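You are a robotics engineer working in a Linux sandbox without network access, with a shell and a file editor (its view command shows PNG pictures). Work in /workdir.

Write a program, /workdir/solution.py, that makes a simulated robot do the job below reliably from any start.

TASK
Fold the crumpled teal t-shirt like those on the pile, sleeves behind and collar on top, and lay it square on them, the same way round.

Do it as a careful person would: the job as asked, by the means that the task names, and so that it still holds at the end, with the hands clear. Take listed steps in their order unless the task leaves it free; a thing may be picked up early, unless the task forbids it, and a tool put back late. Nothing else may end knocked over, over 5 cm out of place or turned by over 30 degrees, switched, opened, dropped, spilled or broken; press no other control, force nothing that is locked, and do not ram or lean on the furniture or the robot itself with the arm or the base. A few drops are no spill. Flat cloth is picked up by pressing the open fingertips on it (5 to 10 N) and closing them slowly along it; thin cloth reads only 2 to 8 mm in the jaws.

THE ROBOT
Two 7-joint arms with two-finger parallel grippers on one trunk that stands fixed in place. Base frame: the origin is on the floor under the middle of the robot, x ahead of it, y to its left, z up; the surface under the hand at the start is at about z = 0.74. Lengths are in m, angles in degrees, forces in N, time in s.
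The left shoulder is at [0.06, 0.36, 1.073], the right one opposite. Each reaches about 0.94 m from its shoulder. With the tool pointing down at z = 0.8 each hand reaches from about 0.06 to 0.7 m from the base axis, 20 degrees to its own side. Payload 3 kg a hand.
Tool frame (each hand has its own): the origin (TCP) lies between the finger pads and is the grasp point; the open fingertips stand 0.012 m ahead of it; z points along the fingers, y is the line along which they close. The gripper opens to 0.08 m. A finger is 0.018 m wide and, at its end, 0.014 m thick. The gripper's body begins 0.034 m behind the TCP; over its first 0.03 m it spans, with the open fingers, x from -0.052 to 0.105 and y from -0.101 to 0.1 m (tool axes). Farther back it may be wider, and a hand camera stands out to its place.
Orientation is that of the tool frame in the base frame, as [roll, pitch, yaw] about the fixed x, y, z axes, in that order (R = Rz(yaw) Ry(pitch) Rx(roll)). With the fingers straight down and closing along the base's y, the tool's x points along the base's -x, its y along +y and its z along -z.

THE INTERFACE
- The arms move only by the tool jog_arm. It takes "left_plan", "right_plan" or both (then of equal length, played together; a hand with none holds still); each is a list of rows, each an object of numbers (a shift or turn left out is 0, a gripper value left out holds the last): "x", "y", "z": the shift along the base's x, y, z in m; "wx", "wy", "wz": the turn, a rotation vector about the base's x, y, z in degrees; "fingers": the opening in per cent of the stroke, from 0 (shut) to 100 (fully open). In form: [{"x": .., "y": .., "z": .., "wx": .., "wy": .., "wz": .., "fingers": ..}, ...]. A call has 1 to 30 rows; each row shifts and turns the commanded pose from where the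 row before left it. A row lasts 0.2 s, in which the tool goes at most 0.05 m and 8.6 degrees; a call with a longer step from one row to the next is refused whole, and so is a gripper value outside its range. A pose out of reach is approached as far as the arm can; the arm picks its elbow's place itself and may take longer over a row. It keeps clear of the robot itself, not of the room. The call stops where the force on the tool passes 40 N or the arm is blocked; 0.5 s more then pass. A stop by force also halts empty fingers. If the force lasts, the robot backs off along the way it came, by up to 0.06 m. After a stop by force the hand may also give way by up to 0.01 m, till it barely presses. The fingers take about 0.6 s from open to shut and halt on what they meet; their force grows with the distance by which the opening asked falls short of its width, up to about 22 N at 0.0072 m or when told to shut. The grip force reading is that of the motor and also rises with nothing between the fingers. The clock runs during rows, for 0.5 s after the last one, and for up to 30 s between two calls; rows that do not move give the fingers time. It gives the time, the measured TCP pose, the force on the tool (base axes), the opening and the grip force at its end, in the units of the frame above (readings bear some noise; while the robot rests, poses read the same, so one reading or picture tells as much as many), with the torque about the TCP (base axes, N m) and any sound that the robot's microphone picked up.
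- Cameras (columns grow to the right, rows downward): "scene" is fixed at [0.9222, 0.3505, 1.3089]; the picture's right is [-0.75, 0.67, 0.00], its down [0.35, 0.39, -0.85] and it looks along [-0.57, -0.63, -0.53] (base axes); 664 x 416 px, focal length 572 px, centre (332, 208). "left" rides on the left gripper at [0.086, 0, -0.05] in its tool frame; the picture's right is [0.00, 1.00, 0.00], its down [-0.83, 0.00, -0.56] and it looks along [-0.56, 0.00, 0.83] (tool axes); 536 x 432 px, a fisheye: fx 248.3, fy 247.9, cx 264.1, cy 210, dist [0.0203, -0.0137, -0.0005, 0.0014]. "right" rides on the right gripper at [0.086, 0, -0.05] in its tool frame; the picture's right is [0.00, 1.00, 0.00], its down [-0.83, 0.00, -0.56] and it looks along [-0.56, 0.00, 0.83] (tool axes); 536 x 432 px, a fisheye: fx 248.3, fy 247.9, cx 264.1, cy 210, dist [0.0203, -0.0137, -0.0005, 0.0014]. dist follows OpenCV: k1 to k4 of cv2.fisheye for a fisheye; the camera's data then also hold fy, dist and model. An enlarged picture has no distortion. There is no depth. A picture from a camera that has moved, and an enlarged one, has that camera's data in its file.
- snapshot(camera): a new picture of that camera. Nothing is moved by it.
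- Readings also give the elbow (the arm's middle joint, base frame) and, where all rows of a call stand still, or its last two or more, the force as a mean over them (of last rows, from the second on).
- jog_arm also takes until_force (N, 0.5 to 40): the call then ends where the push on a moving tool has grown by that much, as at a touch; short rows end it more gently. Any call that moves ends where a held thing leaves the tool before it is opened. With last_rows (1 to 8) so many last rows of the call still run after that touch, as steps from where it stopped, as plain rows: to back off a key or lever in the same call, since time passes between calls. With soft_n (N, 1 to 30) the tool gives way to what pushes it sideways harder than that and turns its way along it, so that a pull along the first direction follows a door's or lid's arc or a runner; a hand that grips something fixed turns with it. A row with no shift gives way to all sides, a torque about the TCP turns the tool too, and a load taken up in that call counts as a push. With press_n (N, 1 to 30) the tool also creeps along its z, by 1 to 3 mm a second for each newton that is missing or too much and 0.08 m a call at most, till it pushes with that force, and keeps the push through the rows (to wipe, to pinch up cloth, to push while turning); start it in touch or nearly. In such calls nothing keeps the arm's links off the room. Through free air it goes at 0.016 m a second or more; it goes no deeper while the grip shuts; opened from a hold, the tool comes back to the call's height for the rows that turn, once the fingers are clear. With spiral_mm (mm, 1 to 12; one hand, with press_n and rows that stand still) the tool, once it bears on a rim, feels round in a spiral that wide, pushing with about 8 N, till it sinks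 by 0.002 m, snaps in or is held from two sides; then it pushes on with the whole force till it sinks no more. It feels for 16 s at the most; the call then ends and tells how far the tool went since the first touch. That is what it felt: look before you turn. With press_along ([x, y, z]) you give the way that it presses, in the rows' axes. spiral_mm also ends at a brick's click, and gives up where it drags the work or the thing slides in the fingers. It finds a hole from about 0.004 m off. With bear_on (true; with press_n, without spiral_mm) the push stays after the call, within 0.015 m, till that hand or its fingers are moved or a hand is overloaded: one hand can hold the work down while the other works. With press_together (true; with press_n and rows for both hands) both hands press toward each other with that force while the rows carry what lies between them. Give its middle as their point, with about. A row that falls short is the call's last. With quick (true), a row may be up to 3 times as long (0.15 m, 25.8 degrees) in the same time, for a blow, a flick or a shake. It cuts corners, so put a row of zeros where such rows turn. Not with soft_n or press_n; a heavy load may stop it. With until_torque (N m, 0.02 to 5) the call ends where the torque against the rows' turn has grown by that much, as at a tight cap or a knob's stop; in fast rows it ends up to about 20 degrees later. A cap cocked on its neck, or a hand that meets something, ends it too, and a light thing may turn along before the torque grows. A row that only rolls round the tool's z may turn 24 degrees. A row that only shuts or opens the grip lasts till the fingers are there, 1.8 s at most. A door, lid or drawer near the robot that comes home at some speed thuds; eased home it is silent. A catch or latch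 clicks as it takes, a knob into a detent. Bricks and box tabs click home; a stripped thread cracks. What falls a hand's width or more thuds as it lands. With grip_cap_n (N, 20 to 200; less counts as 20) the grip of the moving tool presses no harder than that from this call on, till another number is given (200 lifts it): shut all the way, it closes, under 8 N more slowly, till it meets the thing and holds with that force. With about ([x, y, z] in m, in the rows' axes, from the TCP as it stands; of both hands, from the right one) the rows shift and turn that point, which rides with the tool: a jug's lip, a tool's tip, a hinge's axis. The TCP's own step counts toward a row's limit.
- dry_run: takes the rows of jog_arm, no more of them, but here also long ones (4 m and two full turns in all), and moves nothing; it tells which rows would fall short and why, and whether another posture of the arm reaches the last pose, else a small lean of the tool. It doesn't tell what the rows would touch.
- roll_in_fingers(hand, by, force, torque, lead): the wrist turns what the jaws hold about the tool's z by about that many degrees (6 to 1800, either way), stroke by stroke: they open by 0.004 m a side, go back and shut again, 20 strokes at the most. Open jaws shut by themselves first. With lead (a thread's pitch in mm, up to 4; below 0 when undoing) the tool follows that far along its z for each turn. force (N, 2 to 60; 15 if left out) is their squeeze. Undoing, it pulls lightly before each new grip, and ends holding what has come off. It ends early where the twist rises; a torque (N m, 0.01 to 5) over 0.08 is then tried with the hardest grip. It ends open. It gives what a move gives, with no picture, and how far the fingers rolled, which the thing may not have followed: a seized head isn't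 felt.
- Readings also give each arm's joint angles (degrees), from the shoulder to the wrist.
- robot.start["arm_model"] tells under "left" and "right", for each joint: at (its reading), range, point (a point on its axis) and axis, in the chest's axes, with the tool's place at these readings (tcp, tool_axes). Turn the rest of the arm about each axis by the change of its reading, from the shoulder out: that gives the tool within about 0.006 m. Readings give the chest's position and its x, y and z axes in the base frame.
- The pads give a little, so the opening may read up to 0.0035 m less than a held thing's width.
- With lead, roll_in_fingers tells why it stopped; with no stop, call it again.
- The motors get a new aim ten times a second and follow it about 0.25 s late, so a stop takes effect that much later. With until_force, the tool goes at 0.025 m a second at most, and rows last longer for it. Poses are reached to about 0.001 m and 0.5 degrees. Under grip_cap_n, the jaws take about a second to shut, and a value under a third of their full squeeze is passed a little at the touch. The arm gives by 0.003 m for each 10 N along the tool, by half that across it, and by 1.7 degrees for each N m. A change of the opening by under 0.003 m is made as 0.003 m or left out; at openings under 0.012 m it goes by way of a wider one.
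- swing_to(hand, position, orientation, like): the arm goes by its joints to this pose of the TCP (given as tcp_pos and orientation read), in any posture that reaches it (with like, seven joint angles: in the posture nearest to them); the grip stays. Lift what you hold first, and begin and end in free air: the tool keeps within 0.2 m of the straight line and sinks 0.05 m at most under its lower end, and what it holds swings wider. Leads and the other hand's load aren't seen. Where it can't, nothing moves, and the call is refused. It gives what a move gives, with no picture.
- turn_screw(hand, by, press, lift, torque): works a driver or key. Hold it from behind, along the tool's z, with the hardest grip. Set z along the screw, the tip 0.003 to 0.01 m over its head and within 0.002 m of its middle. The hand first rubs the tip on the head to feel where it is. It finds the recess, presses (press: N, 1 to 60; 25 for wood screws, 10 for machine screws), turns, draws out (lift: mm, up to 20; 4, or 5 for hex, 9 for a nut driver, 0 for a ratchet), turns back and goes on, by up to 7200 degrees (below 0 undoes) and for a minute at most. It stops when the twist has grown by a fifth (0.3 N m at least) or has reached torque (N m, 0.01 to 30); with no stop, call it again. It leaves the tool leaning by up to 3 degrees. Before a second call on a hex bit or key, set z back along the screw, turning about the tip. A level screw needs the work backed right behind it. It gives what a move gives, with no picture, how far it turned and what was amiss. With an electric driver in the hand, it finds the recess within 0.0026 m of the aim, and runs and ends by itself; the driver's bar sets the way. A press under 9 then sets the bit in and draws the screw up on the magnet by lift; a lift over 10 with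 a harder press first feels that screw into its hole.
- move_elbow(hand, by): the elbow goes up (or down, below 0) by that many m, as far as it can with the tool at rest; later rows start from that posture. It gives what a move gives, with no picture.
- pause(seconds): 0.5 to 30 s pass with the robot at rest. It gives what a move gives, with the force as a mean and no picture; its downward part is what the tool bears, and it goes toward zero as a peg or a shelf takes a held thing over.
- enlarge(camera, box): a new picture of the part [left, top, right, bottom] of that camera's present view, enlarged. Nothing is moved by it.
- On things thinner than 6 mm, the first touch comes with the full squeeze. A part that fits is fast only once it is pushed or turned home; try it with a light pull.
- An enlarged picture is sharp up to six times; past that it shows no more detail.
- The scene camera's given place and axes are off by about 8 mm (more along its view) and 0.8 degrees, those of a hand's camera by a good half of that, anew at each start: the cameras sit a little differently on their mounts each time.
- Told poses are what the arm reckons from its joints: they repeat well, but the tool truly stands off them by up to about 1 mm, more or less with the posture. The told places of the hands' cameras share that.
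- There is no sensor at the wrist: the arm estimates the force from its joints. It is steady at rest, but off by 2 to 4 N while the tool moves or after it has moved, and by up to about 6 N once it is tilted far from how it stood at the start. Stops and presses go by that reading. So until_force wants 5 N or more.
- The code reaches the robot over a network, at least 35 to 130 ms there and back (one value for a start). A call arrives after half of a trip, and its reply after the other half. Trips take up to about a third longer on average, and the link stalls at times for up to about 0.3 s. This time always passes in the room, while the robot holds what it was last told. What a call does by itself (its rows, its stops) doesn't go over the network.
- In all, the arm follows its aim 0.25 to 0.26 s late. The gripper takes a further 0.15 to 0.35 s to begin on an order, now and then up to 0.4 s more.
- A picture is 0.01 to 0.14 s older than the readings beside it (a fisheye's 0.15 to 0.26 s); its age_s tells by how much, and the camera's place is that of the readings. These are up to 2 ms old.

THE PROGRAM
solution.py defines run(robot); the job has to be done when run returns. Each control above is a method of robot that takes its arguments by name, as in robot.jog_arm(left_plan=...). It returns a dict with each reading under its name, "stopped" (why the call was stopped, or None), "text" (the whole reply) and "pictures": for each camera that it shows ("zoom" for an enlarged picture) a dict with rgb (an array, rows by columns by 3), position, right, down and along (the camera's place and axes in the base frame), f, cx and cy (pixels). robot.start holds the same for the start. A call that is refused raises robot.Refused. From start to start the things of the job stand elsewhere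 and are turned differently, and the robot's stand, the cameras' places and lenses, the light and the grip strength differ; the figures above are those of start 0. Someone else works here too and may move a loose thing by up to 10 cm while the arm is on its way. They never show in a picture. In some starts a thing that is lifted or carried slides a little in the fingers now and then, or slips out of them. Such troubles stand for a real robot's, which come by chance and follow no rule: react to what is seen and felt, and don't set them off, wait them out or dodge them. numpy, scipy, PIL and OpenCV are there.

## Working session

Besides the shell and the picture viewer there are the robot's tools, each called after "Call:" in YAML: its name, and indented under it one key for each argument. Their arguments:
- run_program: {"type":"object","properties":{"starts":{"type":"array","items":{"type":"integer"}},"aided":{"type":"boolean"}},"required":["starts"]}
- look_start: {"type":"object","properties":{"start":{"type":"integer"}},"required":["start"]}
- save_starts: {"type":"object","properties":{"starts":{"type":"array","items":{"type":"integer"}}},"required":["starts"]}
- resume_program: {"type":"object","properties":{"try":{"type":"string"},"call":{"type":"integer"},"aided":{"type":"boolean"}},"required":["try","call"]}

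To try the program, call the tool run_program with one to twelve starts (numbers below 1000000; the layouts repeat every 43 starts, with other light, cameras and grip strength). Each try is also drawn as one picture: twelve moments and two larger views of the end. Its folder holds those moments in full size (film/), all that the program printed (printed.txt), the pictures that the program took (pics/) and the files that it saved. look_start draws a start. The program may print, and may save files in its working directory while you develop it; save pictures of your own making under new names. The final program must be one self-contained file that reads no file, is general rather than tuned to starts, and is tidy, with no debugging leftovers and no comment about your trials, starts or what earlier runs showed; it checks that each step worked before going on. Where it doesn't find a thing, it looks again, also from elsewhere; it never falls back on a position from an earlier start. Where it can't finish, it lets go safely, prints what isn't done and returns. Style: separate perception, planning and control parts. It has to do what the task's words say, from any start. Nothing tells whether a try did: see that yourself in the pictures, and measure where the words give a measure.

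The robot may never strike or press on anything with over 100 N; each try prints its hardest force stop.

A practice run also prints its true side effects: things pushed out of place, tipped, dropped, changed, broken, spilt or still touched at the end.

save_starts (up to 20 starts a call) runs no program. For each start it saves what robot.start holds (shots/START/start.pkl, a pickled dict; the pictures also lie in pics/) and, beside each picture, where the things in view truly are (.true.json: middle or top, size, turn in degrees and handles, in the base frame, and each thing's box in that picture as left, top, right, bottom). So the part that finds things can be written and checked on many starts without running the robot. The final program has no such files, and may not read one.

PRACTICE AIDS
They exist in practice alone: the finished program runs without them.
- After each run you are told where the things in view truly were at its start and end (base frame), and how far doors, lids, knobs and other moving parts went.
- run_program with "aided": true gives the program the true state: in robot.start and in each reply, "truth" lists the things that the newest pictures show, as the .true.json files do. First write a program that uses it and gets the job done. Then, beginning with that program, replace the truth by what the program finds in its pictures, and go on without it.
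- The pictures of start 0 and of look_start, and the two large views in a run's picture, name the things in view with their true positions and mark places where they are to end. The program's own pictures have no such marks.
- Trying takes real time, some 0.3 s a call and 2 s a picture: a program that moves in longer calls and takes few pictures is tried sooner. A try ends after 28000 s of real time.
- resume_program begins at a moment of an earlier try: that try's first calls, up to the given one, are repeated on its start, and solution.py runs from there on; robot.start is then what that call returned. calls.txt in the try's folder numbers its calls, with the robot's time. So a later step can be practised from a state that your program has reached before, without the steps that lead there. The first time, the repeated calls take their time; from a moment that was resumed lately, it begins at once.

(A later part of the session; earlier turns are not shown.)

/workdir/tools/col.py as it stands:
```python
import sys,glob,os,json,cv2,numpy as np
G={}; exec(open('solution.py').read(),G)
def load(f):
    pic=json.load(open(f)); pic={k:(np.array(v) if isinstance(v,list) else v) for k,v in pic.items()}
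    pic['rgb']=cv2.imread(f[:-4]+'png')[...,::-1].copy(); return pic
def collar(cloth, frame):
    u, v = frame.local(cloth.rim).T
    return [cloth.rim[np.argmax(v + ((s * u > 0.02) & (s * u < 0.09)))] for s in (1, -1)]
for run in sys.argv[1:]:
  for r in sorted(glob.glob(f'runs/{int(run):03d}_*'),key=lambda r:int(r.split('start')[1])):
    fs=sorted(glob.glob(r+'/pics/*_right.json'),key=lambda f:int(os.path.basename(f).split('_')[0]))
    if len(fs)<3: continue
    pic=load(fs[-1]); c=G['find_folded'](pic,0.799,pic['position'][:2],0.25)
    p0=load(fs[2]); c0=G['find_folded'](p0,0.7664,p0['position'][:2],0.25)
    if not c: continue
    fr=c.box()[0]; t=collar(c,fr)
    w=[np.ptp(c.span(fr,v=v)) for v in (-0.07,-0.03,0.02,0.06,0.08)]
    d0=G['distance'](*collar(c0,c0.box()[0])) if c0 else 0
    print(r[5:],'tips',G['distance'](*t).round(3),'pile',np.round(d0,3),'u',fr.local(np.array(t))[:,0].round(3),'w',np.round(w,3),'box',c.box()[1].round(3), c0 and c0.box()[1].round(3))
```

Call:
run_program:
  starts: [431,432,435,438,443,444,448,451,453,458,462,465]

```text
start 431: the program ran to its end; ended at 396 s after 156 calls; force stops 0; side effects: none; picture: runs/085_start431/film.png
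truly, at the start (base frame, m): teal t-shirt middle [0.52, -0.207, 0.766], its own corners (two of the hem, then the upper outer ends) [[0.454, -0.301, 0.742], [0.462, -0.127, 0.747], [0.515, -0.166, 0.741], [0.51, -0.252, 0.741]], the middle of its top edge [0.543, -0.14, 0.751], 22% lying open; folded teal t-shirt middle [0.5, -0.497, 0.771], turned -89.0 degrees; folded teal t-shirt middle [0.51, -0.493, 0.75], turned -91.0 degrees
truly, at the end (base frame, m): teal t-shirt middle [0.486, -0.477, 0.798], its own corners (two of the hem, then the upper outer ends) [[0.53, -0.459, 0.784], [0.526, -0.5, 0.783], [0.537, -0.477, 0.786], [0.54, -0.442, 0.784]], the middle of its top edge [0.613, -0.477, 0.783], 27% lying open; folded teal t-shirt middle [0.501, -0.482, 0.771], turned -92.0 degrees; folded teal t-shirt middle [0.507, -0.487, 0.75], turned -93.0 degrees; shaft oiler middle [0.355, 0.688, 0.781], turned -97.0 degrees; grease pot middle [0.423, 0.688, 0.763], turned -83.0 degrees; cell tester middle [0.491, 0.688, 0.772], turned -76.0 degrees
The shirt lies folded on the pile.

start 432: the program ran to its end; ended at 364 s after 149 calls; force stops 0; side effects: none; picture: runs/085_start432/film.png
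truly, at the start (base frame, m): teal t-shirt middle [0.484, -0.093, 0.766], its own corners (two of the hem, then the upper outer ends) [[0.429, -0.194, 0.742], [0.418, -0.02, 0.747], [0.475, -0.052, 0.741], [0.479, -0.139, 0.741]], the middle of its top edge [0.5, -0.024, 0.751], 22% lying open; folded teal t-shirt middle [0.5, -0.397, 0.771], turned -89.0 degrees; folded teal t-shirt middle [0.51, -0.393, 0.75], turned -91.0 degrees
truly, at the end (base frame, m): teal t-shirt middle [0.48, -0.392, 0.797], its own corners (two of the hem, then the upper outer ends) [[0.517, -0.343, 0.79], [0.514, -0.421, 0.789], [0.526, -0.398, 0.786], [0.528, -0.373, 0.789]], the middle of its top edge [0.607, -0.389, 0.783], 29% lying open; folded teal t-shirt middle [0.498, -0.392, 0.771], turned -92.0 degrees; folded teal t-shirt middle [0.505, -0.397, 0.75], turned -93.0 degrees
The shirt lies folded on the pile.

start 435: the program ran to its end; ended at 393 s after 157 calls; force stops 0; side effects: none; picture: runs/085_start435/film.png
truly, at the start (base frame, m): teal t-shirt middle [0.649, -0.086, 0.766], its own corners (two of the hem, then the upper outer ends) [[0.58, -0.178, 0.742], [0.593, -0.004, 0.747], [0.645, -0.044, 0.741], [0.637, -0.13, 0.741]], the middle of its top edge [0.674, -0.019, 0.751], 22% lying open; folded teal t-shirt middle [0.6, -0.397, 0.771], turned -89.0 degrees; folded teal t-shirt middle [0.61, -0.393, 0.75], turned -91.0 degrees
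truly, at the end (base frame, m): teal t-shirt middle [0.585, -0.389, 0.795], its own corners (two of the hem, then the upper outer ends) [[0.653, -0.375, 0.786], [0.646, -0.44, 0.785], [0.626, -0.413, 0.791], [0.635, -0.356, 0.797]], the middle of its top edge [0.705, -0.397, 0.783], 30% lying open; folded teal t-shirt middle [0.597, -0.392, 0.771], turned -92.0 degrees; folded teal t-shirt middle [0.605, -0.398, 0.75], turned -93.0 degrees
The shirt lies folded on the pile.

start 438: the program ran to its end; ended at 411 s after 156 calls; force stops 0; side effects: none; picture: runs/085_start438/film.png
truly, at the start (base frame, m): teal t-shirt middle [0.586, -0.237, 0.766], its own corners (two of the hem, then the upper outer ends) [[0.547, -0.345, 0.742], [0.509, -0.176, 0.747], [0.57, -0.198, 0.741], [0.587, -0.284, 0.741]], the middle of its top edge [0.59, -0.167, 0.751], 22% lying open; folded teal t-shirt middle [0.5, -0.547, 0.771], turned -89.0 degrees; folded teal t-shirt middle [0.51, -0.543, 0.75], turned -91.0 degrees
truly, at the end (base frame, m): teal t-shirt middle [0.488, -0.539, 0.798], its own corners (two of the hem, then the upper outer ends) [[0.547, -0.505, 0.783], [0.537, -0.573, 0.786], [0.538, -0.546, 0.793], [0.555, -0.502, 0.789]], the middle of its top edge [0.611, -0.549, 0.783], 28% lying open; shaft oiler middle [0.355, 0.638, 0.781], turned -97.0 degrees; grease pot middle [0.423, 0.638, 0.763], turned -83.0 degrees; cell tester middle [0.491, 0.638, 0.772], turned -76.0 degrees; folded teal t-shirt middle [0.505, -0.545, 0.771], turned -92.0 degrees; receiver battery middle [0.559, 0.638, 0.768], turned -104.0 degrees
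The shirt lies folded on the pile.

start 443: the program ran to its end; ended at 413 s after 164 calls; force stops 0; side effects: none; picture: runs/085_start443/film.png
truly, at the start (base frame, m): teal t-shirt middle [0.732, -0.153, 0.766], its own corners (two of the hem, then the upper outer ends) [[0.666, -0.246, 0.742], [0.676, -0.072, 0.747], [0.728, -0.11, 0.741], [0.721, -0.197, 0.741]], the middle of its top edge [0.756, -0.086, 0.751], 22% lying open; folded teal t-shirt middle [0.7, -0.447, 0.771], turned -89.0 degrees; folded teal t-shirt middle [0.71, -0.443, 0.75], turned -91.0 degrees
truly, at the end (base frame, m): teal t-shirt middle [0.689, -0.437, 0.798], its own corners (two of the hem, then the upper outer ends) [[0.744, -0.399, 0.783], [0.744, -0.473, 0.787], [0.736, -0.445, 0.796], [0.746, -0.389, 0.787]], the middle of its top edge [0.809, -0.445, 0.784], 27% lying open
The shirt lies folded on the pile.

start 444: the program ran to its end; ended at 361 s after 148 calls; force stops 0; side effects: none; picture: runs/085_start444/film.png
truly, at the start (base frame, m): teal t-shirt middle [0.652, -0.163, 0.766], its own corners (two of the hem, then the upper outer ends) [[0.588, -0.259, 0.742], [0.593, -0.084, 0.747], [0.646, -0.122, 0.741], [0.643, -0.209, 0.741]], the middle of its top edge [0.674, -0.096, 0.751], 22% lying open; folded teal t-shirt middle [0.65, -0.447, 0.771], turned -89.0 degrees; folded teal t-shirt middle [0.66, -0.443, 0.75], turned -91.0 degrees
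truly, at the end (base frame, m): teal t-shirt middle [0.637, -0.441, 0.797], its own corners (two of the hem, then the upper outer ends) [[0.707, -0.396, 0.786], [0.682, -0.498, 0.786], [0.694, -0.464, 0.794], [0.687, -0.416, 0.79]], the middle of its top edge [0.76, -0.439, 0.783], 27% lying open
The shirt lies folded on the pile.

start 448: the program ran to its end; ended at 358 s after 148 calls; force stops 0; side effects: none; picture: runs/085_start448/film.png
truly, at the start (base frame, m): teal t-shirt middle [0.656, -0.128, 0.766], its own corners (two of the hem, then the upper outer ends) [[0.61, -0.233, 0.742], [0.584, -0.061, 0.747], [0.643, -0.088, 0.741], [0.655, -0.174, 0.741]], the middle of its top edge [0.666, -0.058, 0.751], 22% lying open; folded teal t-shirt middle [0.65, -0.447, 0.771], turned -89.0 degrees; folded teal t-shirt middle [0.66, -0.443, 0.75], turned -91.0 degrees
truly, at the end (base frame, m): teal t-shirt middle [0.634, -0.437, 0.796], its own corners (two of the hem, then the upper outer ends) [[0.677, -0.389, 0.792], [0.689, -0.458, 0.786], [0.685, -0.459, 0.793], [0.678, -0.421, 0.793]], the middle of its top edge [0.754, -0.433, 0.783], 29% lying open
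The shirt lies folded on the pile.

start 451: the program ran to its end; ended at 1022 s after 402 calls; force stops 0; side effects: none; picture: runs/085_start451/film.png
truly, at the start (base frame, m): teal t-shirt middle [0.555, -0.22, 0.766], its own corners (two of the hem, then the upper outer ends) [[0.489, -0.313, 0.742], [0.498, -0.139, 0.747], [0.551, -0.178, 0.741], [0.545, -0.264, 0.741]], the middle of its top edge [0.579, -0.153, 0.751], 22% lying open; folded teal t-shirt middle [0.5, -0.497, 0.771], turned -89.0 degrees; folded teal t-shirt middle [0.51, -0.493, 0.75], turned -91.0 degrees
truly, at the end (base frame, m): teal t-shirt middle [0.483, -0.484, 0.797], its own corners (two of the hem, then the upper outer ends) [[0.526, -0.414, 0.8], [0.529, -0.518, 0.783], [0.535, -0.497, 0.799], [0.535, -0.454, 0.788]], the middle of its top edge [0.603, -0.486, 0.783], 27% lying open; folded teal t-shirt middle [0.496, -0.491, 0.771], turned -92.0 degrees; folded teal t-shirt middle [0.504, -0.497, 0.75], turned -93.0 degrees; shaft oiler middle [0.355, 0.688, 0.781], turned -97.0 degrees; grease pot middle [0.423, 0.688, 0.763], turned -83.0 degrees; cell tester middle [0.491, 0.688, 0.772], turned -76.0 degrees
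This go failed: a part of the shirt sticks out.
Spreading the shirt anew: stopped in row 3 (right hand): the held thing left the tool; the commanded pose is now the measured one.
The shirt lies folded on the pile.

start 453: the program ran to its end; ended at 404 s after 165 calls; force stops 0; side effects: none; picture: runs/085_start453/film.png
truly, at the start (base frame, m): teal t-shirt middle [0.739, -0.07, 0.766], its own corners (two of the hem, then the upper outer ends) [[0.716, -0.183, 0.742], [0.654, -0.02, 0.747], [0.718, -0.034, 0.741], [0.747, -0.116, 0.741]], the middle of its top edge [0.733, 0.001, 0.751], 22% lying open; folded teal t-shirt middle [0.7, -0.397, 0.771], turned -89.0 degrees; folded teal t-shirt middle [0.71, -0.393, 0.75], turned -91.0 degrees
truly, at the end (base frame, m): teal t-shirt middle [0.689, -0.397, 0.796], its own corners (two of the hem, then the upper outer ends) [[0.77, -0.345, 0.783], [0.731, -0.423, 0.787], [0.743, -0.428, 0.784], [0.743, -0.376, 0.783]], the middle of its top edge [0.808, -0.396, 0.783], 28% lying open
The shirt lies folded on the pile.

start 458: the program ran to its end; ended at 371 s after 148 calls; force stops 0; side effects: none; picture: runs/085_start458/film.png
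truly, at the start (base frame, m): teal t-shirt middle [0.65, -0.151, 0.766], its own corners (two of the hem, then the upper outer ends) [[0.623, -0.262, 0.742], [0.567, -0.097, 0.747], [0.63, -0.114, 0.741], [0.657, -0.196, 0.741]], the middle of its top edge [0.647, -0.08, 0.751], 22% lying open; folded teal t-shirt middle [0.65, -0.447, 0.771], turned -89.0 degrees; folded teal t-shirt middle [0.66, -0.443, 0.75], turned -91.0 degrees
truly, at the end (base frame, m): teal t-shirt middle [0.634, -0.44, 0.796], its own corners (two of the hem, then the upper outer ends) [[0.714, -0.366, 0.783], [0.713, -0.464, 0.792], [0.682, -0.452, 0.796], [0.702, -0.417, 0.788]], the middle of its top edge [0.751, -0.444, 0.783], 28% lying open
The shirt lies folded on the pile.

start 462: the program ran to its end; ended at 403 s after 156 calls; force stops 0; side effects: none; picture: runs/085_start462/film.png
truly, at the start (base frame, m): teal t-shirt middle [0.5, -0.166, 0.766], its own corners (two of the hem, then the upper outer ends) [[0.433, -0.259, 0.742], [0.444, -0.085, 0.747], [0.496, -0.124, 0.741], [0.489, -0.21, 0.741]], the middle of its top edge [0.524, -0.099, 0.751], 22% lying open; folded teal t-shirt middle [0.5, -0.497, 0.771], turned -89.0 degrees; folded teal t-shirt middle [0.51, -0.493, 0.75], turned -91.0 degrees
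truly, at the end (base frame, m): teal t-shirt middle [0.482, -0.487, 0.797], its own corners (two of the hem, then the upper outer ends) [[0.541, -0.426, 0.783], [0.488, -0.554, 0.797], [0.523, -0.5, 0.785], [0.55, -0.455, 0.782]], the middle of its top edge [0.609, -0.492, 0.783], 28% lying open; folded teal t-shirt middle [0.498, -0.494, 0.771], turned -92.0 degrees; shaft oiler middle [0.355, 0.688, 0.781], turned -97.0 degrees; folded teal t-shirt middle [0.505, -0.498, 0.75], turned -93.0 degrees; grease pot middle [0.423, 0.688, 0.763], turned -83.0 degrees; cell tester middle [0.491, 0.688, 0.772], turned -76.0 degrees
The shirt lies folded on the pile.

start 465: the program ran to its end; ended at 427 s after 173 calls; force stops 0; side effects: none; picture: runs/085_start465/film.png
truly, at the start (base frame, m): teal t-shirt middle [0.428, -0.154, 0.766], its own corners (two of the hem, then the upper outer ends) [[0.339, -0.227, 0.742], [0.394, -0.061, 0.747], [0.434, -0.112, 0.741], [0.406, -0.195, 0.741]], the middle of its top edge [0.468, -0.096, 0.751], 22% lying open; folded teal t-shirt middle [0.45, -0.447, 0.771], turned -89.0 degrees; folded teal t-shirt middle [0.46, -0.443, 0.75], turned -91.0 degrees
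truly, at the end (base frame, m): teal t-shirt middle [0.442, -0.44, 0.794], its own corners (two of the hem, then the upper outer ends) [[0.511, -0.38, 0.788], [0.499, -0.532, 0.797], [0.47, -0.447, 0.789], [0.506, -0.404, 0.783]], the middle of its top edge [0.564, -0.448, 0.783], 30% lying open; folded teal t-shirt middle [0.448, -0.442, 0.771], turned -92.0 degrees; folded teal t-shirt middle [0.456, -0.448, 0.75], turned -93.0 degrees
The shirt lies folded on the pile.
```

```bash
cd /workdir && COLS=4 python3 tools/fin2.py 85 480 && python3 tools/col.py 85 && cmp solution.py runs/085_start465/solution.py && echo same
```

```text
085_start431 20 size [0.232 0.182] yaw 0.0 bulge 0.004 | The shirt lies folded on the pile.
085_start432 19 size [0.234 0.198] yaw 0.0 bulge 0.006 | The shirt lies folded on the pile.
085_start435 20 size [0.235 0.193] yaw -4.6 bulge 0.007 | The shirt lies folded on the pile.
085_start438 20 size [0.233 0.191] yaw -3.7 bulge 0.008 | The shirt lies folded on the pile.
085_start443 21 size [0.23 0.19] yaw 0.0 bulge 0.006 | The shirt lies folded on the pile.
085_start444 19 size [0.228 0.178] yaw 0.0 bulge 0.002 | The shirt lies folded on the pile.
085_start448 19 size [0.22 0.19] yaw 0.0 bulge 0.01 | The shirt lies folded on the pile.
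085_start451 41 size [0.23  0.186] yaw 0.0 bulge 0.008 | This go failed: a part of the shirt sticks out. / Spreading the shirt anew: stopped in row 3 (right hand): the held thing left the tool; the commanded pose is now the measured one. / The shirt lies folded on the pile.
085_start453 21 size [0.225 0.193] yaw -1.2 bulge 0.008 | The shirt lies folded on the pile.
085_start458 19 size [0.222 0.188] yaw 0.0 bulge 0.004 | The shirt lies folded on the pile.
085_start462 20 size [0.236 0.184] yaw -2.1 bulge 0.003 | The shirt lies folded on the pile.
085_start465 22 size [0.236 0.202] yaw 0.0 bulge 0.008 | The shirt lies folded on the pile.
085_start431 tips 0.094 pile 0.098 u [ 0.046 -0.048] w [0.162 0.168 0.176 0.178 0.178] box [0.232 0.182] [0.223 0.185]
085_start432 tips 0.098 pile 0.096 u [ 0.054 -0.044] w [0.168 0.182 0.192 0.196 0.194] box [0.234 0.198] [0.223 0.185]
085_start435 tips 0.1 pile 0.096 u [ 0.056 -0.044] w [0.173 0.177 0.187 0.191 0.189] box [0.235 0.193] [0.22  0.182]
085_start438 tips 0.092 pile 0.1 u [ 0.047 -0.045] w [0.166 0.171 0.181 0.187 0.185] box [0.233 0.191] [0.224 0.186]
085_start443 tips 0.098 pile 0.1 u [ 0.042 -0.056] w [0.164 0.176 0.186 0.184 0.176] box [0.23 0.19] [0.226 0.186]
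085_start444 tips 0.098 pile 0.094 u [ 0.052 -0.046] w [0.162 0.17  0.176 0.176 0.174] box [0.228 0.178] [0.22  0.182]
085_start448 tips 0.098 pile 0.098 u [ 0.056 -0.042] w [0.168 0.17  0.182 0.186 0.184] box [0.22 0.19] [0.215 0.178]
085_start451 tips 0.098 pile 0.1 u [ 0.046 -0.052] w [0.162 0.166 0.18  0.18  0.176] box [0.23  0.186] [0.22  0.184]
085_start453 tips 0.096 pile 0.1 u [ 0.048 -0.048] w [0.168 0.174 0.186 0.188 0.188] box [0.225 0.193] [0.218 0.182]
085_start458 tips 0.096 pile 0.096 u [ 0.045 -0.051] w [0.166 0.174 0.184 0.186 0.184] box [0.222 0.188] [0.218 0.181]
085_start462 tips 0.104 pile 0.1 u [ 0.047 -0.057] w [0.166 0.176 0.18  0.178 0.18 ] box [0.236 0.184] [0.224 0.184]
085_start465 tips 0.1 pile 0.1 u [ 0.042 -0.058] w [0.174 0.184 0.198 0.19  0.188] box [0.236 0.202] [0.221 0.182]
same
```

View /workdir/view/a.png

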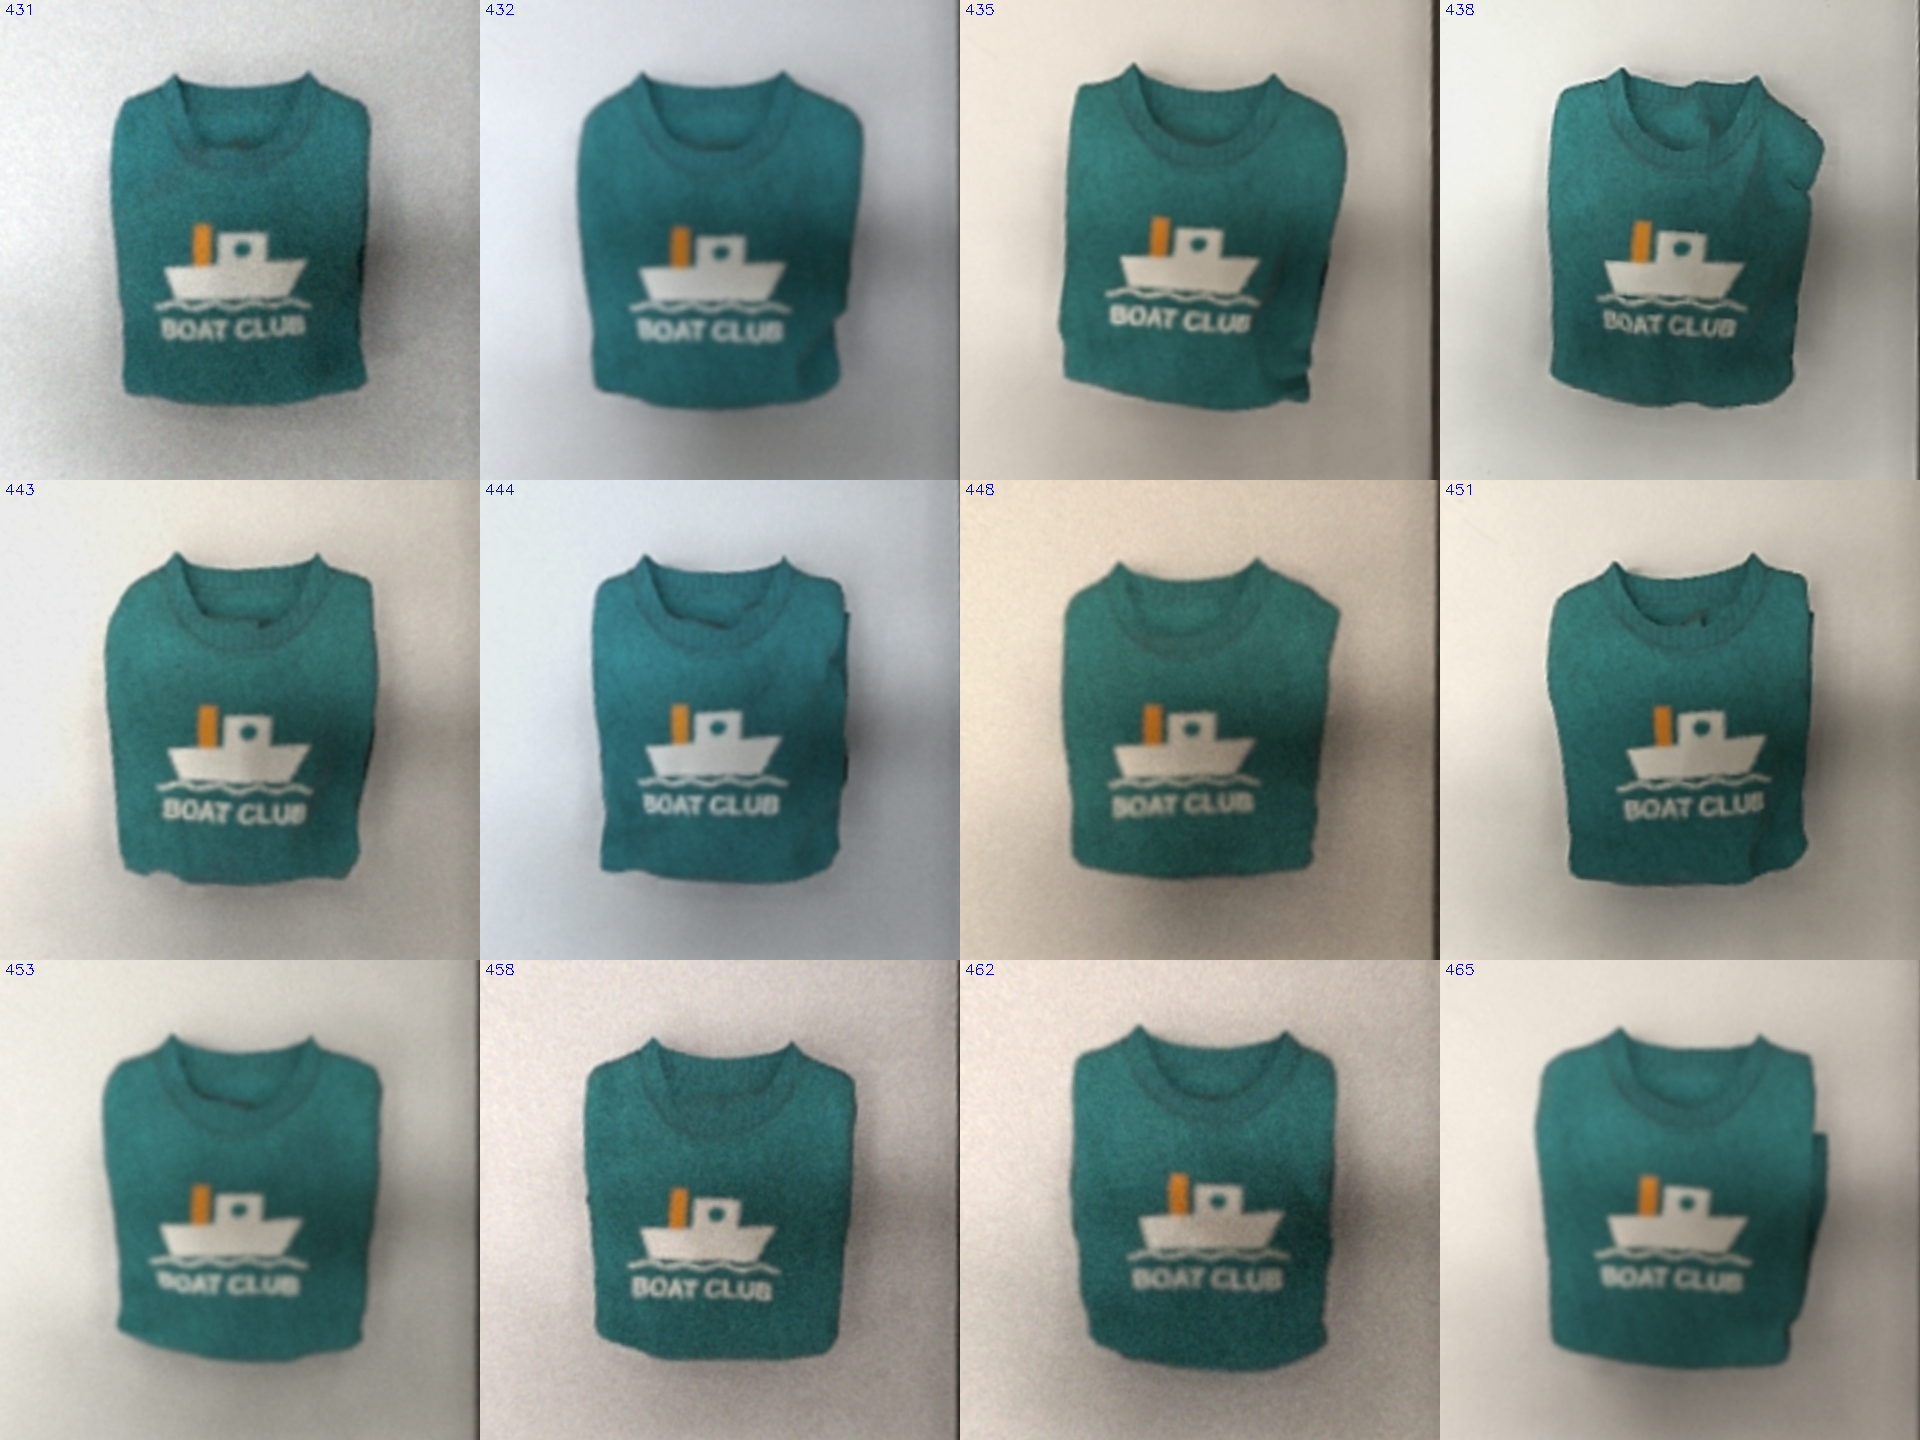

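View /workdir/runs/085_start451/film.png

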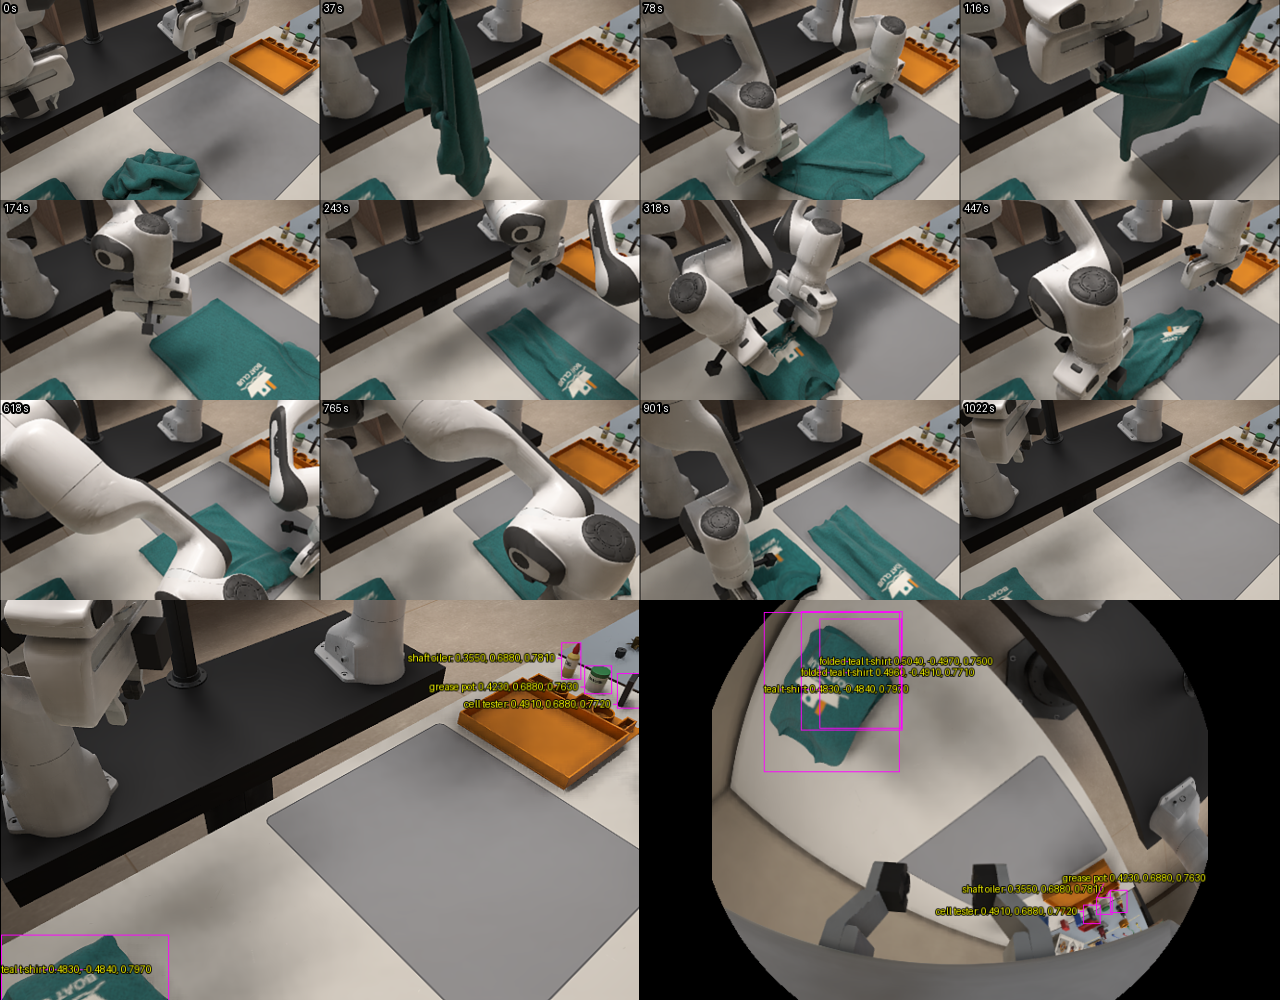

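Call:
run_program:
  starts: [519,522,525,528,531,533,536,538,540,542,545,547]

```text
start 519: the program ran to its end; ended at 378 s after 149 calls; force stops 0; side effects: none; picture: runs/086_start519/film.png
truly, at the start (base frame, m): teal t-shirt middle [0.516, -0.213, 0.766], its own corners (two of the hem, then the upper outer ends) [[0.428, -0.287, 0.742], [0.481, -0.121, 0.747], [0.522, -0.171, 0.741], [0.494, -0.254, 0.741]], the middle of its top edge [0.556, -0.154, 0.751], 22% lying open; folded teal t-shirt middle [0.55, -0.497, 0.771], turned -89.0 degrees; folded teal t-shirt middle [0.56, -0.493, 0.75], turned -91.0 degrees
truly, at the end (base frame, m): teal t-shirt middle [0.536, -0.486, 0.797], its own corners (two of the hem, then the upper outer ends) [[0.601, -0.445, 0.794], [0.579, -0.515, 0.783], [0.589, -0.476, 0.783], [0.571, -0.451, 0.795]], the middle of its top edge [0.663, -0.493, 0.783], 29% lying open; shaft oiler middle [0.405, 0.688, 0.781], turned -97.0 degrees; folded teal t-shirt middle [0.552, -0.493, 0.771], turned -92.0 degrees; grease pot middle [0.473, 0.688, 0.763], turned -83.0 degrees; folded teal t-shirt middle [0.559, -0.497, 0.75], turned -93.0 degrees
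The shirt lies folded on the pile.

start 522: the program ran to its end; ended at 381 s after 149 calls; force stops 0; side effects: none; picture: runs/086_start522/film.png
truly, at the start (base frame, m): teal t-shirt middle [0.648, -0.166, 0.766], its own corners (two of the hem, then the upper outer ends) [[0.612, -0.274, 0.742], [0.571, -0.105, 0.747], [0.632, -0.127, 0.741], [0.651, -0.212, 0.741]], the middle of its top edge [0.652, -0.095, 0.751], 22% lying open; folded teal t-shirt middle [0.65, -0.447, 0.771], turned -89.0 degrees; folded teal t-shirt middle [0.66, -0.443, 0.75], turned -91.0 degrees
truly, at the end (base frame, m): teal t-shirt middle [0.641, -0.442, 0.796], its own corners (two of the hem, then the upper outer ends) [[0.713, -0.393, 0.783], [0.712, -0.477, 0.783], [0.705, -0.46, 0.795], [0.692, -0.441, 0.783]], the middle of its top edge [0.759, -0.448, 0.783], 29% lying open
The shirt lies folded on the pile.

start 525: the program ran to its end; ended at 457 s after 180 calls; force stops 0; side effects: none; picture: runs/086_start525/film.png
truly, at the start (base frame, m): teal t-shirt middle [0.617, -0.253, 0.766], its own corners (two of the hem, then the upper outer ends) [[0.61, -0.368, 0.742], [0.526, -0.216, 0.747], [0.591, -0.22, 0.741], [0.632, -0.297, 0.741]], the middle of its top edge [0.601, -0.184, 0.751], 22% lying open; folded teal t-shirt middle [0.55, -0.547, 0.771], turned -89.0 degrees; folded teal t-shirt middle [0.56, -0.543, 0.75], turned -91.0 degrees
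truly, at the end (base frame, m): teal t-shirt middle [0.539, -0.541, 0.796], its own corners (two of the hem, then the upper outer ends) [[0.577, -0.469, 0.786], [0.599, -0.588, 0.783], [0.597, -0.546, 0.787], [0.576, -0.518, 0.79]], the middle of its top edge [0.662, -0.533, 0.783], 30% lying open; shaft oiler middle [0.405, 0.638, 0.781], turned -97.0 degrees; grease pot middle [0.473, 0.638, 0.763], turned -83.0 degrees; cell tester middle [0.541, 0.638, 0.772], turned -76.0 degrees
The shirt lies folded on the pile.

start 528: the program ran to its end; ended at 371 s after 148 calls; force stops 0; side effects: none; picture: runs/086_start528/film.png
truly, at the start (base frame, m): teal t-shirt middle [0.489, -0.149, 0.766], its own corners (two of the hem, then the upper outer ends) [[0.401, -0.222, 0.742], [0.454, -0.057, 0.747], [0.495, -0.107, 0.741], [0.467, -0.19, 0.741]], the middle of its top edge [0.529, -0.09, 0.751], 22% lying open; folded teal t-shirt middle [0.5, -0.447, 0.771], turned -89.0 degrees; folded teal t-shirt middle [0.51, -0.443, 0.75], turned -91.0 degrees
truly, at the end (base frame, m): teal t-shirt middle [0.486, -0.437, 0.797], its own corners (two of the hem, then the upper outer ends) [[0.564, -0.4, 0.787], [0.549, -0.486, 0.786], [0.535, -0.437, 0.789], [0.531, -0.393, 0.799]], the middle of its top edge [0.602, -0.444, 0.784], 27% lying open; folded teal t-shirt middle [0.5, -0.442, 0.771], turned -92.0 degrees; folded teal t-shirt middle [0.507, -0.448, 0.75], turned -93.0 degrees
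The shirt lies folded on the pile.

start 531: the program ran to its end; ended at 372 s after 148 calls; force stops 0; side effects: none; picture: runs/086_start531/film.png
truly, at the start (base frame, m): teal t-shirt middle [0.59, -0.148, 0.766], its own corners (two of the hem, then the upper outer ends) [[0.565, -0.26, 0.742], [0.506, -0.095, 0.747], [0.57, -0.111, 0.741], [0.597, -0.193, 0.741]], the middle of its top edge [0.586, -0.077, 0.751], 22% lying open; folded teal t-shirt middle [0.6, -0.447, 0.771], turned -89.0 degrees; folded teal t-shirt middle [0.61, -0.443, 0.75], turned -91.0 degrees
truly, at the end (base frame, m): teal t-shirt middle [0.591, -0.447, 0.797], its own corners (two of the hem, then the upper outer ends) [[0.692, -0.389, 0.786], [0.651, -0.51, 0.788], [0.641, -0.467, 0.787], [0.623, -0.436, 0.787]], the middle of its top edge [0.706, -0.45, 0.783], 29% lying open; folded teal t-shirt middle [0.598, -0.444, 0.771], turned -92.0 degrees
The shirt lies folded on the pile.

start 533: the program ran to its end; ended at 889 s after 350 calls; force stops 0; side effects: none; picture: runs/086_start533/film.png
truly, at the start (base frame, m): teal t-shirt middle [0.733, -0.164, 0.766], its own corners (two of the hem, then the upper outer ends) [[0.686, -0.269, 0.742], [0.661, -0.097, 0.747], [0.719, -0.124, 0.741], [0.731, -0.21, 0.741]], the middle of its top edge [0.742, -0.094, 0.751], 22% lying open; folded teal t-shirt middle [0.65, -0.447, 0.771], turned -89.0 degrees; folded teal t-shirt middle [0.66, -0.443, 0.75], turned -91.0 degrees
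truly, at the end (base frame, m): teal t-shirt middle [0.624, -0.437, 0.796], its own corners (two of the hem, then the upper outer ends) [[0.69, -0.352, 0.782], [0.688, -0.469, 0.783], [0.685, -0.473, 0.791], [0.673, -0.418, 0.785]], the middle of its top edge [0.742, -0.449, 0.784], 28% lying open
This go failed: a part of the shirt sticks out.
Spreading the shirt anew: stopped in row 4 (left hand): the held thing left the tool; the commanded pose is now the measured one.
The shirt lies folded on the pile.

start 536: the program ran to its end; ended at 386 s after 149 calls; force stops 0; side effects: none; picture: runs/086_start536/film.png
truly, at the start (base frame, m): teal t-shirt middle [0.626, -0.167, 0.766], its own corners (two of the hem, then the upper outer ends) [[0.591, -0.276, 0.742], [0.548, -0.107, 0.747], [0.609, -0.129, 0.741], [0.629, -0.213, 0.741]], the middle of its top edge [0.629, -0.096, 0.751], 22% lying open; folded teal t-shirt middle [0.6, -0.497, 0.771], turned -89.0 degrees; folded teal t-shirt middle [0.61, -0.493, 0.75], turned -91.0 degrees
truly, at the end (base frame, m): teal t-shirt middle [0.591, -0.488, 0.796], its own corners (two of the hem, then the upper outer ends) [[0.689, -0.424, 0.783], [0.634, -0.552, 0.791], [0.644, -0.5, 0.79], [0.633, -0.474, 0.784]], the middle of its top edge [0.713, -0.493, 0.783], 29% lying open; shaft oiler middle [0.455, 0.688, 0.781], turned -97.0 degrees
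The shirt lies folded on the pile.

start 538: the program ran to its end; ended at 369 s after 148 calls; force stops 0; side effects: none; picture: runs/086_start538/film.png
truly, at the start (base frame, m): teal t-shirt middle [0.482, -0.086, 0.766], its own corners (two of the hem, then the upper outer ends) [[0.403, -0.169, 0.742], [0.438, 0.002, 0.747], [0.484, -0.044, 0.741], [0.465, -0.129, 0.741]], the middle of its top edge [0.516, -0.024, 0.751], 22% lying open; folded teal t-shirt middle [0.5, -0.397, 0.771], turned -89.0 degrees; folded teal t-shirt middle [0.51, -0.393, 0.75], turned -91.0 degrees
truly, at the end (base frame, m): teal t-shirt middle [0.48, -0.39, 0.797], its own corners (two of the hem, then the upper outer ends) [[0.521, -0.344, 0.789], [0.519, -0.427, 0.783], [0.531, -0.401, 0.797], [0.521, -0.366, 0.789]], the middle of its top edge [0.607, -0.381, 0.783], 29% lying open; folded teal t-shirt middle [0.495, -0.393, 0.771], turned -92.0 degrees; folded teal t-shirt middle [0.503, -0.398, 0.75], turned -93.0 degrees
The shirt lies folded on the pile.

start 540: the program ran to its end; ended at 367 s after 148 calls; force stops 0; side effects: none; picture: runs/086_start540/film.png
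truly, at the start (base frame, m): teal t-shirt middle [0.549, -0.08, 0.766], its own corners (two of the hem, then the upper outer ends) [[0.469, -0.162, 0.742], [0.505, 0.009, 0.747], [0.551, -0.037, 0.741], [0.532, -0.122, 0.741]], the middle of its top edge [0.583, -0.017, 0.751], 22% lying open; folded teal t-shirt middle [0.5, -0.397, 0.771], turned -89.0 degrees; folded teal t-shirt middle [0.51, -0.393, 0.75], turned -91.0 degrees
truly, at the end (base frame, m): teal t-shirt middle [0.488, -0.392, 0.797], its own corners (two of the hem, then the upper outer ends) [[0.566, -0.356, 0.783], [0.55, -0.417, 0.785], [0.526, -0.42, 0.792], [0.516, -0.372, 0.796]], the middle of its top edge [0.603, -0.383, 0.783], 27% lying open; folded teal t-shirt middle [0.499, -0.393, 0.771], turned -93.0 degrees; folded teal t-shirt middle [0.507, -0.399, 0.75], turned -94.0 degrees
The shirt lies folded on the pile.

start 542: the program ran to its end; ended at 361 s after 148 calls; force stops 0; side effects: none; picture: runs/086_start542/film.png
truly, at the start (base frame, m): teal t-shirt middle [0.615, -0.15, 0.766], its own corners (two of the hem, then the upper outer ends) [[0.594, -0.263, 0.742], [0.529, -0.101, 0.747], [0.593, -0.114, 0.741], [0.624, -0.195, 0.741]], the middle of its top edge [0.608, -0.08, 0.751], 22% lying open; folded teal t-shirt middle [0.55, -0.447, 0.771], turned -89.0 degrees; folded teal t-shirt middle [0.56, -0.443, 0.75], turned -91.0 degrees
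truly, at the end (base frame, m): teal t-shirt middle [0.538, -0.447, 0.797], its own corners (two of the hem, then the upper outer ends) [[0.593, -0.383, 0.784], [0.605, -0.507, 0.796], [0.565, -0.496, 0.802], [0.571, -0.469, 0.787]], the middle of its top edge [0.657, -0.441, 0.783], 27% lying open; folded teal t-shirt middle [0.55, -0.444, 0.771], turned -92.0 degrees; folded teal t-shirt middle [0.558, -0.449, 0.75], turned -93.0 degrees
The shirt lies folded on the pile.

start 545: the program ran to its end; ended at 364 s after 149 calls; force stops 0; side effects: none; picture: runs/086_start545/film.png
truly, at the start (base frame, m): teal t-shirt middle [0.633, -0.179, 0.766], its own corners (two of the hem, then the upper outer ends) [[0.627, -0.294, 0.742], [0.542, -0.142, 0.747], [0.606, -0.147, 0.741], [0.648, -0.223, 0.741]], the middle of its top edge [0.617, -0.11, 0.751], 22% lying open; folded teal t-shirt middle [0.55, -0.497, 0.771], turned -89.0 degrees; folded teal t-shirt middle [0.56, -0.493, 0.75], turned -91.0 degrees
truly, at the end (base frame, m): teal t-shirt middle [0.536, -0.486, 0.798], its own corners (two of the hem, then the upper outer ends) [[0.607, -0.421, 0.79], [0.573, -0.557, 0.798], [0.581, -0.502, 0.796], [0.58, -0.464, 0.787]], the middle of its top edge [0.651, -0.489, 0.783], 26% lying open; shaft oiler middle [0.405, 0.688, 0.781], turned -97.0 degrees; folded teal t-shirt middle [0.552, -0.493, 0.771], turned -92.0 degrees; grease pot middle [0.473, 0.687, 0.763], turned -83.0 degrees; folded teal t-shirt middle [0.559, -0.498, 0.75], turned -93.0 degrees
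The shirt lies folded on the pile.

start 547: the program ran to its end; ended at 381 s after 148 calls; force stops 0; side effects: none; picture: runs/086_start547/film.png
truly, at the start (base frame, m): teal t-shirt middle [0.662, -0.181, 0.766], its own corners (two of the hem, then the upper outer ends) [[0.592, -0.273, 0.742], [0.607, -0.099, 0.747], [0.658, -0.139, 0.741], [0.65, -0.226, 0.741]], the middle of its top edge [0.687, -0.115, 0.751], 22% lying open; folded teal t-shirt middle [0.6, -0.497, 0.771], turned -89.0 degrees; folded teal t-shirt middle [0.61, -0.493, 0.75], turned -91.0 degrees
truly, at the end (base frame, m): teal t-shirt middle [0.589, -0.492, 0.797], its own corners (two of the hem, then the upper outer ends) [[0.678, -0.435, 0.783], [0.649, -0.537, 0.783], [0.637, -0.499, 0.789], [0.637, -0.456, 0.796]], the middle of its top edge [0.71, -0.504, 0.783], 28% lying open; shaft oiler middle [0.455, 0.688, 0.781], turned -97.0 degrees
The shirt lies folded on the pile.
```

```bash
cd /workdir && COLS=4 python3 tools/fin2.py 86 480 && python3 tools/col.py 86 && cmp solution.py runs/086_start547/solution.py && echo same && python3 tools/lint.py; grep -nE 'open\(.*(pkl|txt)|pickle|DBG|truth' solution.py
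```

```text
086_start519 19 size [0.237 0.18 ] yaw -1.5 bulge 0.002 | The shirt lies folded on the pile.
086_start522 19 size [0.226 0.194] yaw -4.8 bulge 0.009 | The shirt lies folded on the pile.
086_start525 23 size [0.229 0.204] yaw 5.7 bulge 0.012 | The shirt lies folded on the pile.
086_start528 19 size [0.228 0.184] yaw -1.6 bulge 0.006 | The shirt lies folded on the pile.
086_start531 19 size [0.224 0.205] yaw -3.4 bulge 0.007 | The shirt lies folded on the pile.
086_start533 37 size [0.222 0.189] yaw -1.2 bulge 0.009 | This go failed: a part of the shirt sticks out. / Spreading the shirt anew: stopped in row 4 (left hand): the held thing left the tool; the commanded pose is now the measured one. / The shirt lies folded on the pile.
086_start536 19 size [0.233 0.202] yaw -1.6 bulge 0.006 | The shirt lies folded on the pile.
086_start538 19 size [0.23  0.194] yaw 2.5 bulge 0.005 | The shirt lies folded on the pile.
086_start540 19 size [0.226 0.18 ] yaw 2.0 bulge 0.003 | The shirt lies folded on the pile.
086_start542 19 size [0.232 0.188] yaw 0.0 bulge 0.006 | The shirt lies folded on the pile.
086_start545 19 size [0.224 0.184] yaw 0.0 bulge 0.004 | The shirt lies folded on the pile.
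086_start547 19 size [0.231 0.182] yaw -2.5 bulge 0.007 | The shirt lies folded on the pile.
086_start519 tips 0.098 pile 0.098 u [ 0.046 -0.052] w [0.166 0.17  0.176 0.176 0.174] box [0.237 0.18 ] [0.22  0.182]
086_start522 tips 0.096 pile 0.094 u [ 0.046 -0.05 ] w [0.167 0.173 0.185 0.192 0.185] box [0.226 0.194] [0.217 0.181]
086_start525 tips 0.1 pile 0.098 u [ 0.058 -0.043] w [0.168 0.183 0.196 0.193 0.179] box [0.229 0.204] [0.22  0.183]
086_start528 tips 0.098 pile 0.098 u [ 0.046 -0.052] w [0.164 0.168 0.178 0.18  0.178] box [0.228 0.184] [0.221 0.184]
086_start531 tips 0.1 pile 0.098 u [ 0.055 -0.046] w [0.179 0.183 0.199 0.196 0.195] box [0.224 0.205] [0.223 0.184]
086_start533 tips 0.098 pile 0.096 u [ 0.037 -0.061] w [0.164 0.174 0.182 0.176 0.176] box [0.222 0.189] [0.22  0.183]
086_start536 tips 0.1 pile 0.102 u [ 0.047 -0.053] w [0.178 0.182 0.198 0.198 0.196] box [0.233 0.202] [0.225 0.185]
086_start538 tips 0.092 pile 0.1 u [ 0.054 -0.038] w [0.168 0.178 0.192 0.188 0.182] box [0.23  0.194] [0.222 0.186]
086_start540 tips 0.1 pile 0.096 u [ 0.056 -0.044] w [0.168 0.168 0.176 0.176 0.174] box [0.226 0.18 ] [0.223 0.185]
086_start542 tips 0.098 pile 0.1 u [ 0.049 -0.049] w [0.162 0.17  0.184 0.182 0.178] box [0.232 0.188] [0.223 0.186]
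086_start545 tips 0.102 pile 0.098 u [ 0.047 -0.055] w [0.164 0.17  0.182 0.18  0.18 ] box [0.224 0.184] [0.222 0.184]
086_start547 tips 0.1 pile 0.098 u [ 0.042 -0.058] w [0.164 0.166 0.178 0.178 0.172] box [0.231 0.182] [0.22  0.182]
same
unused def run
undefined set()
```

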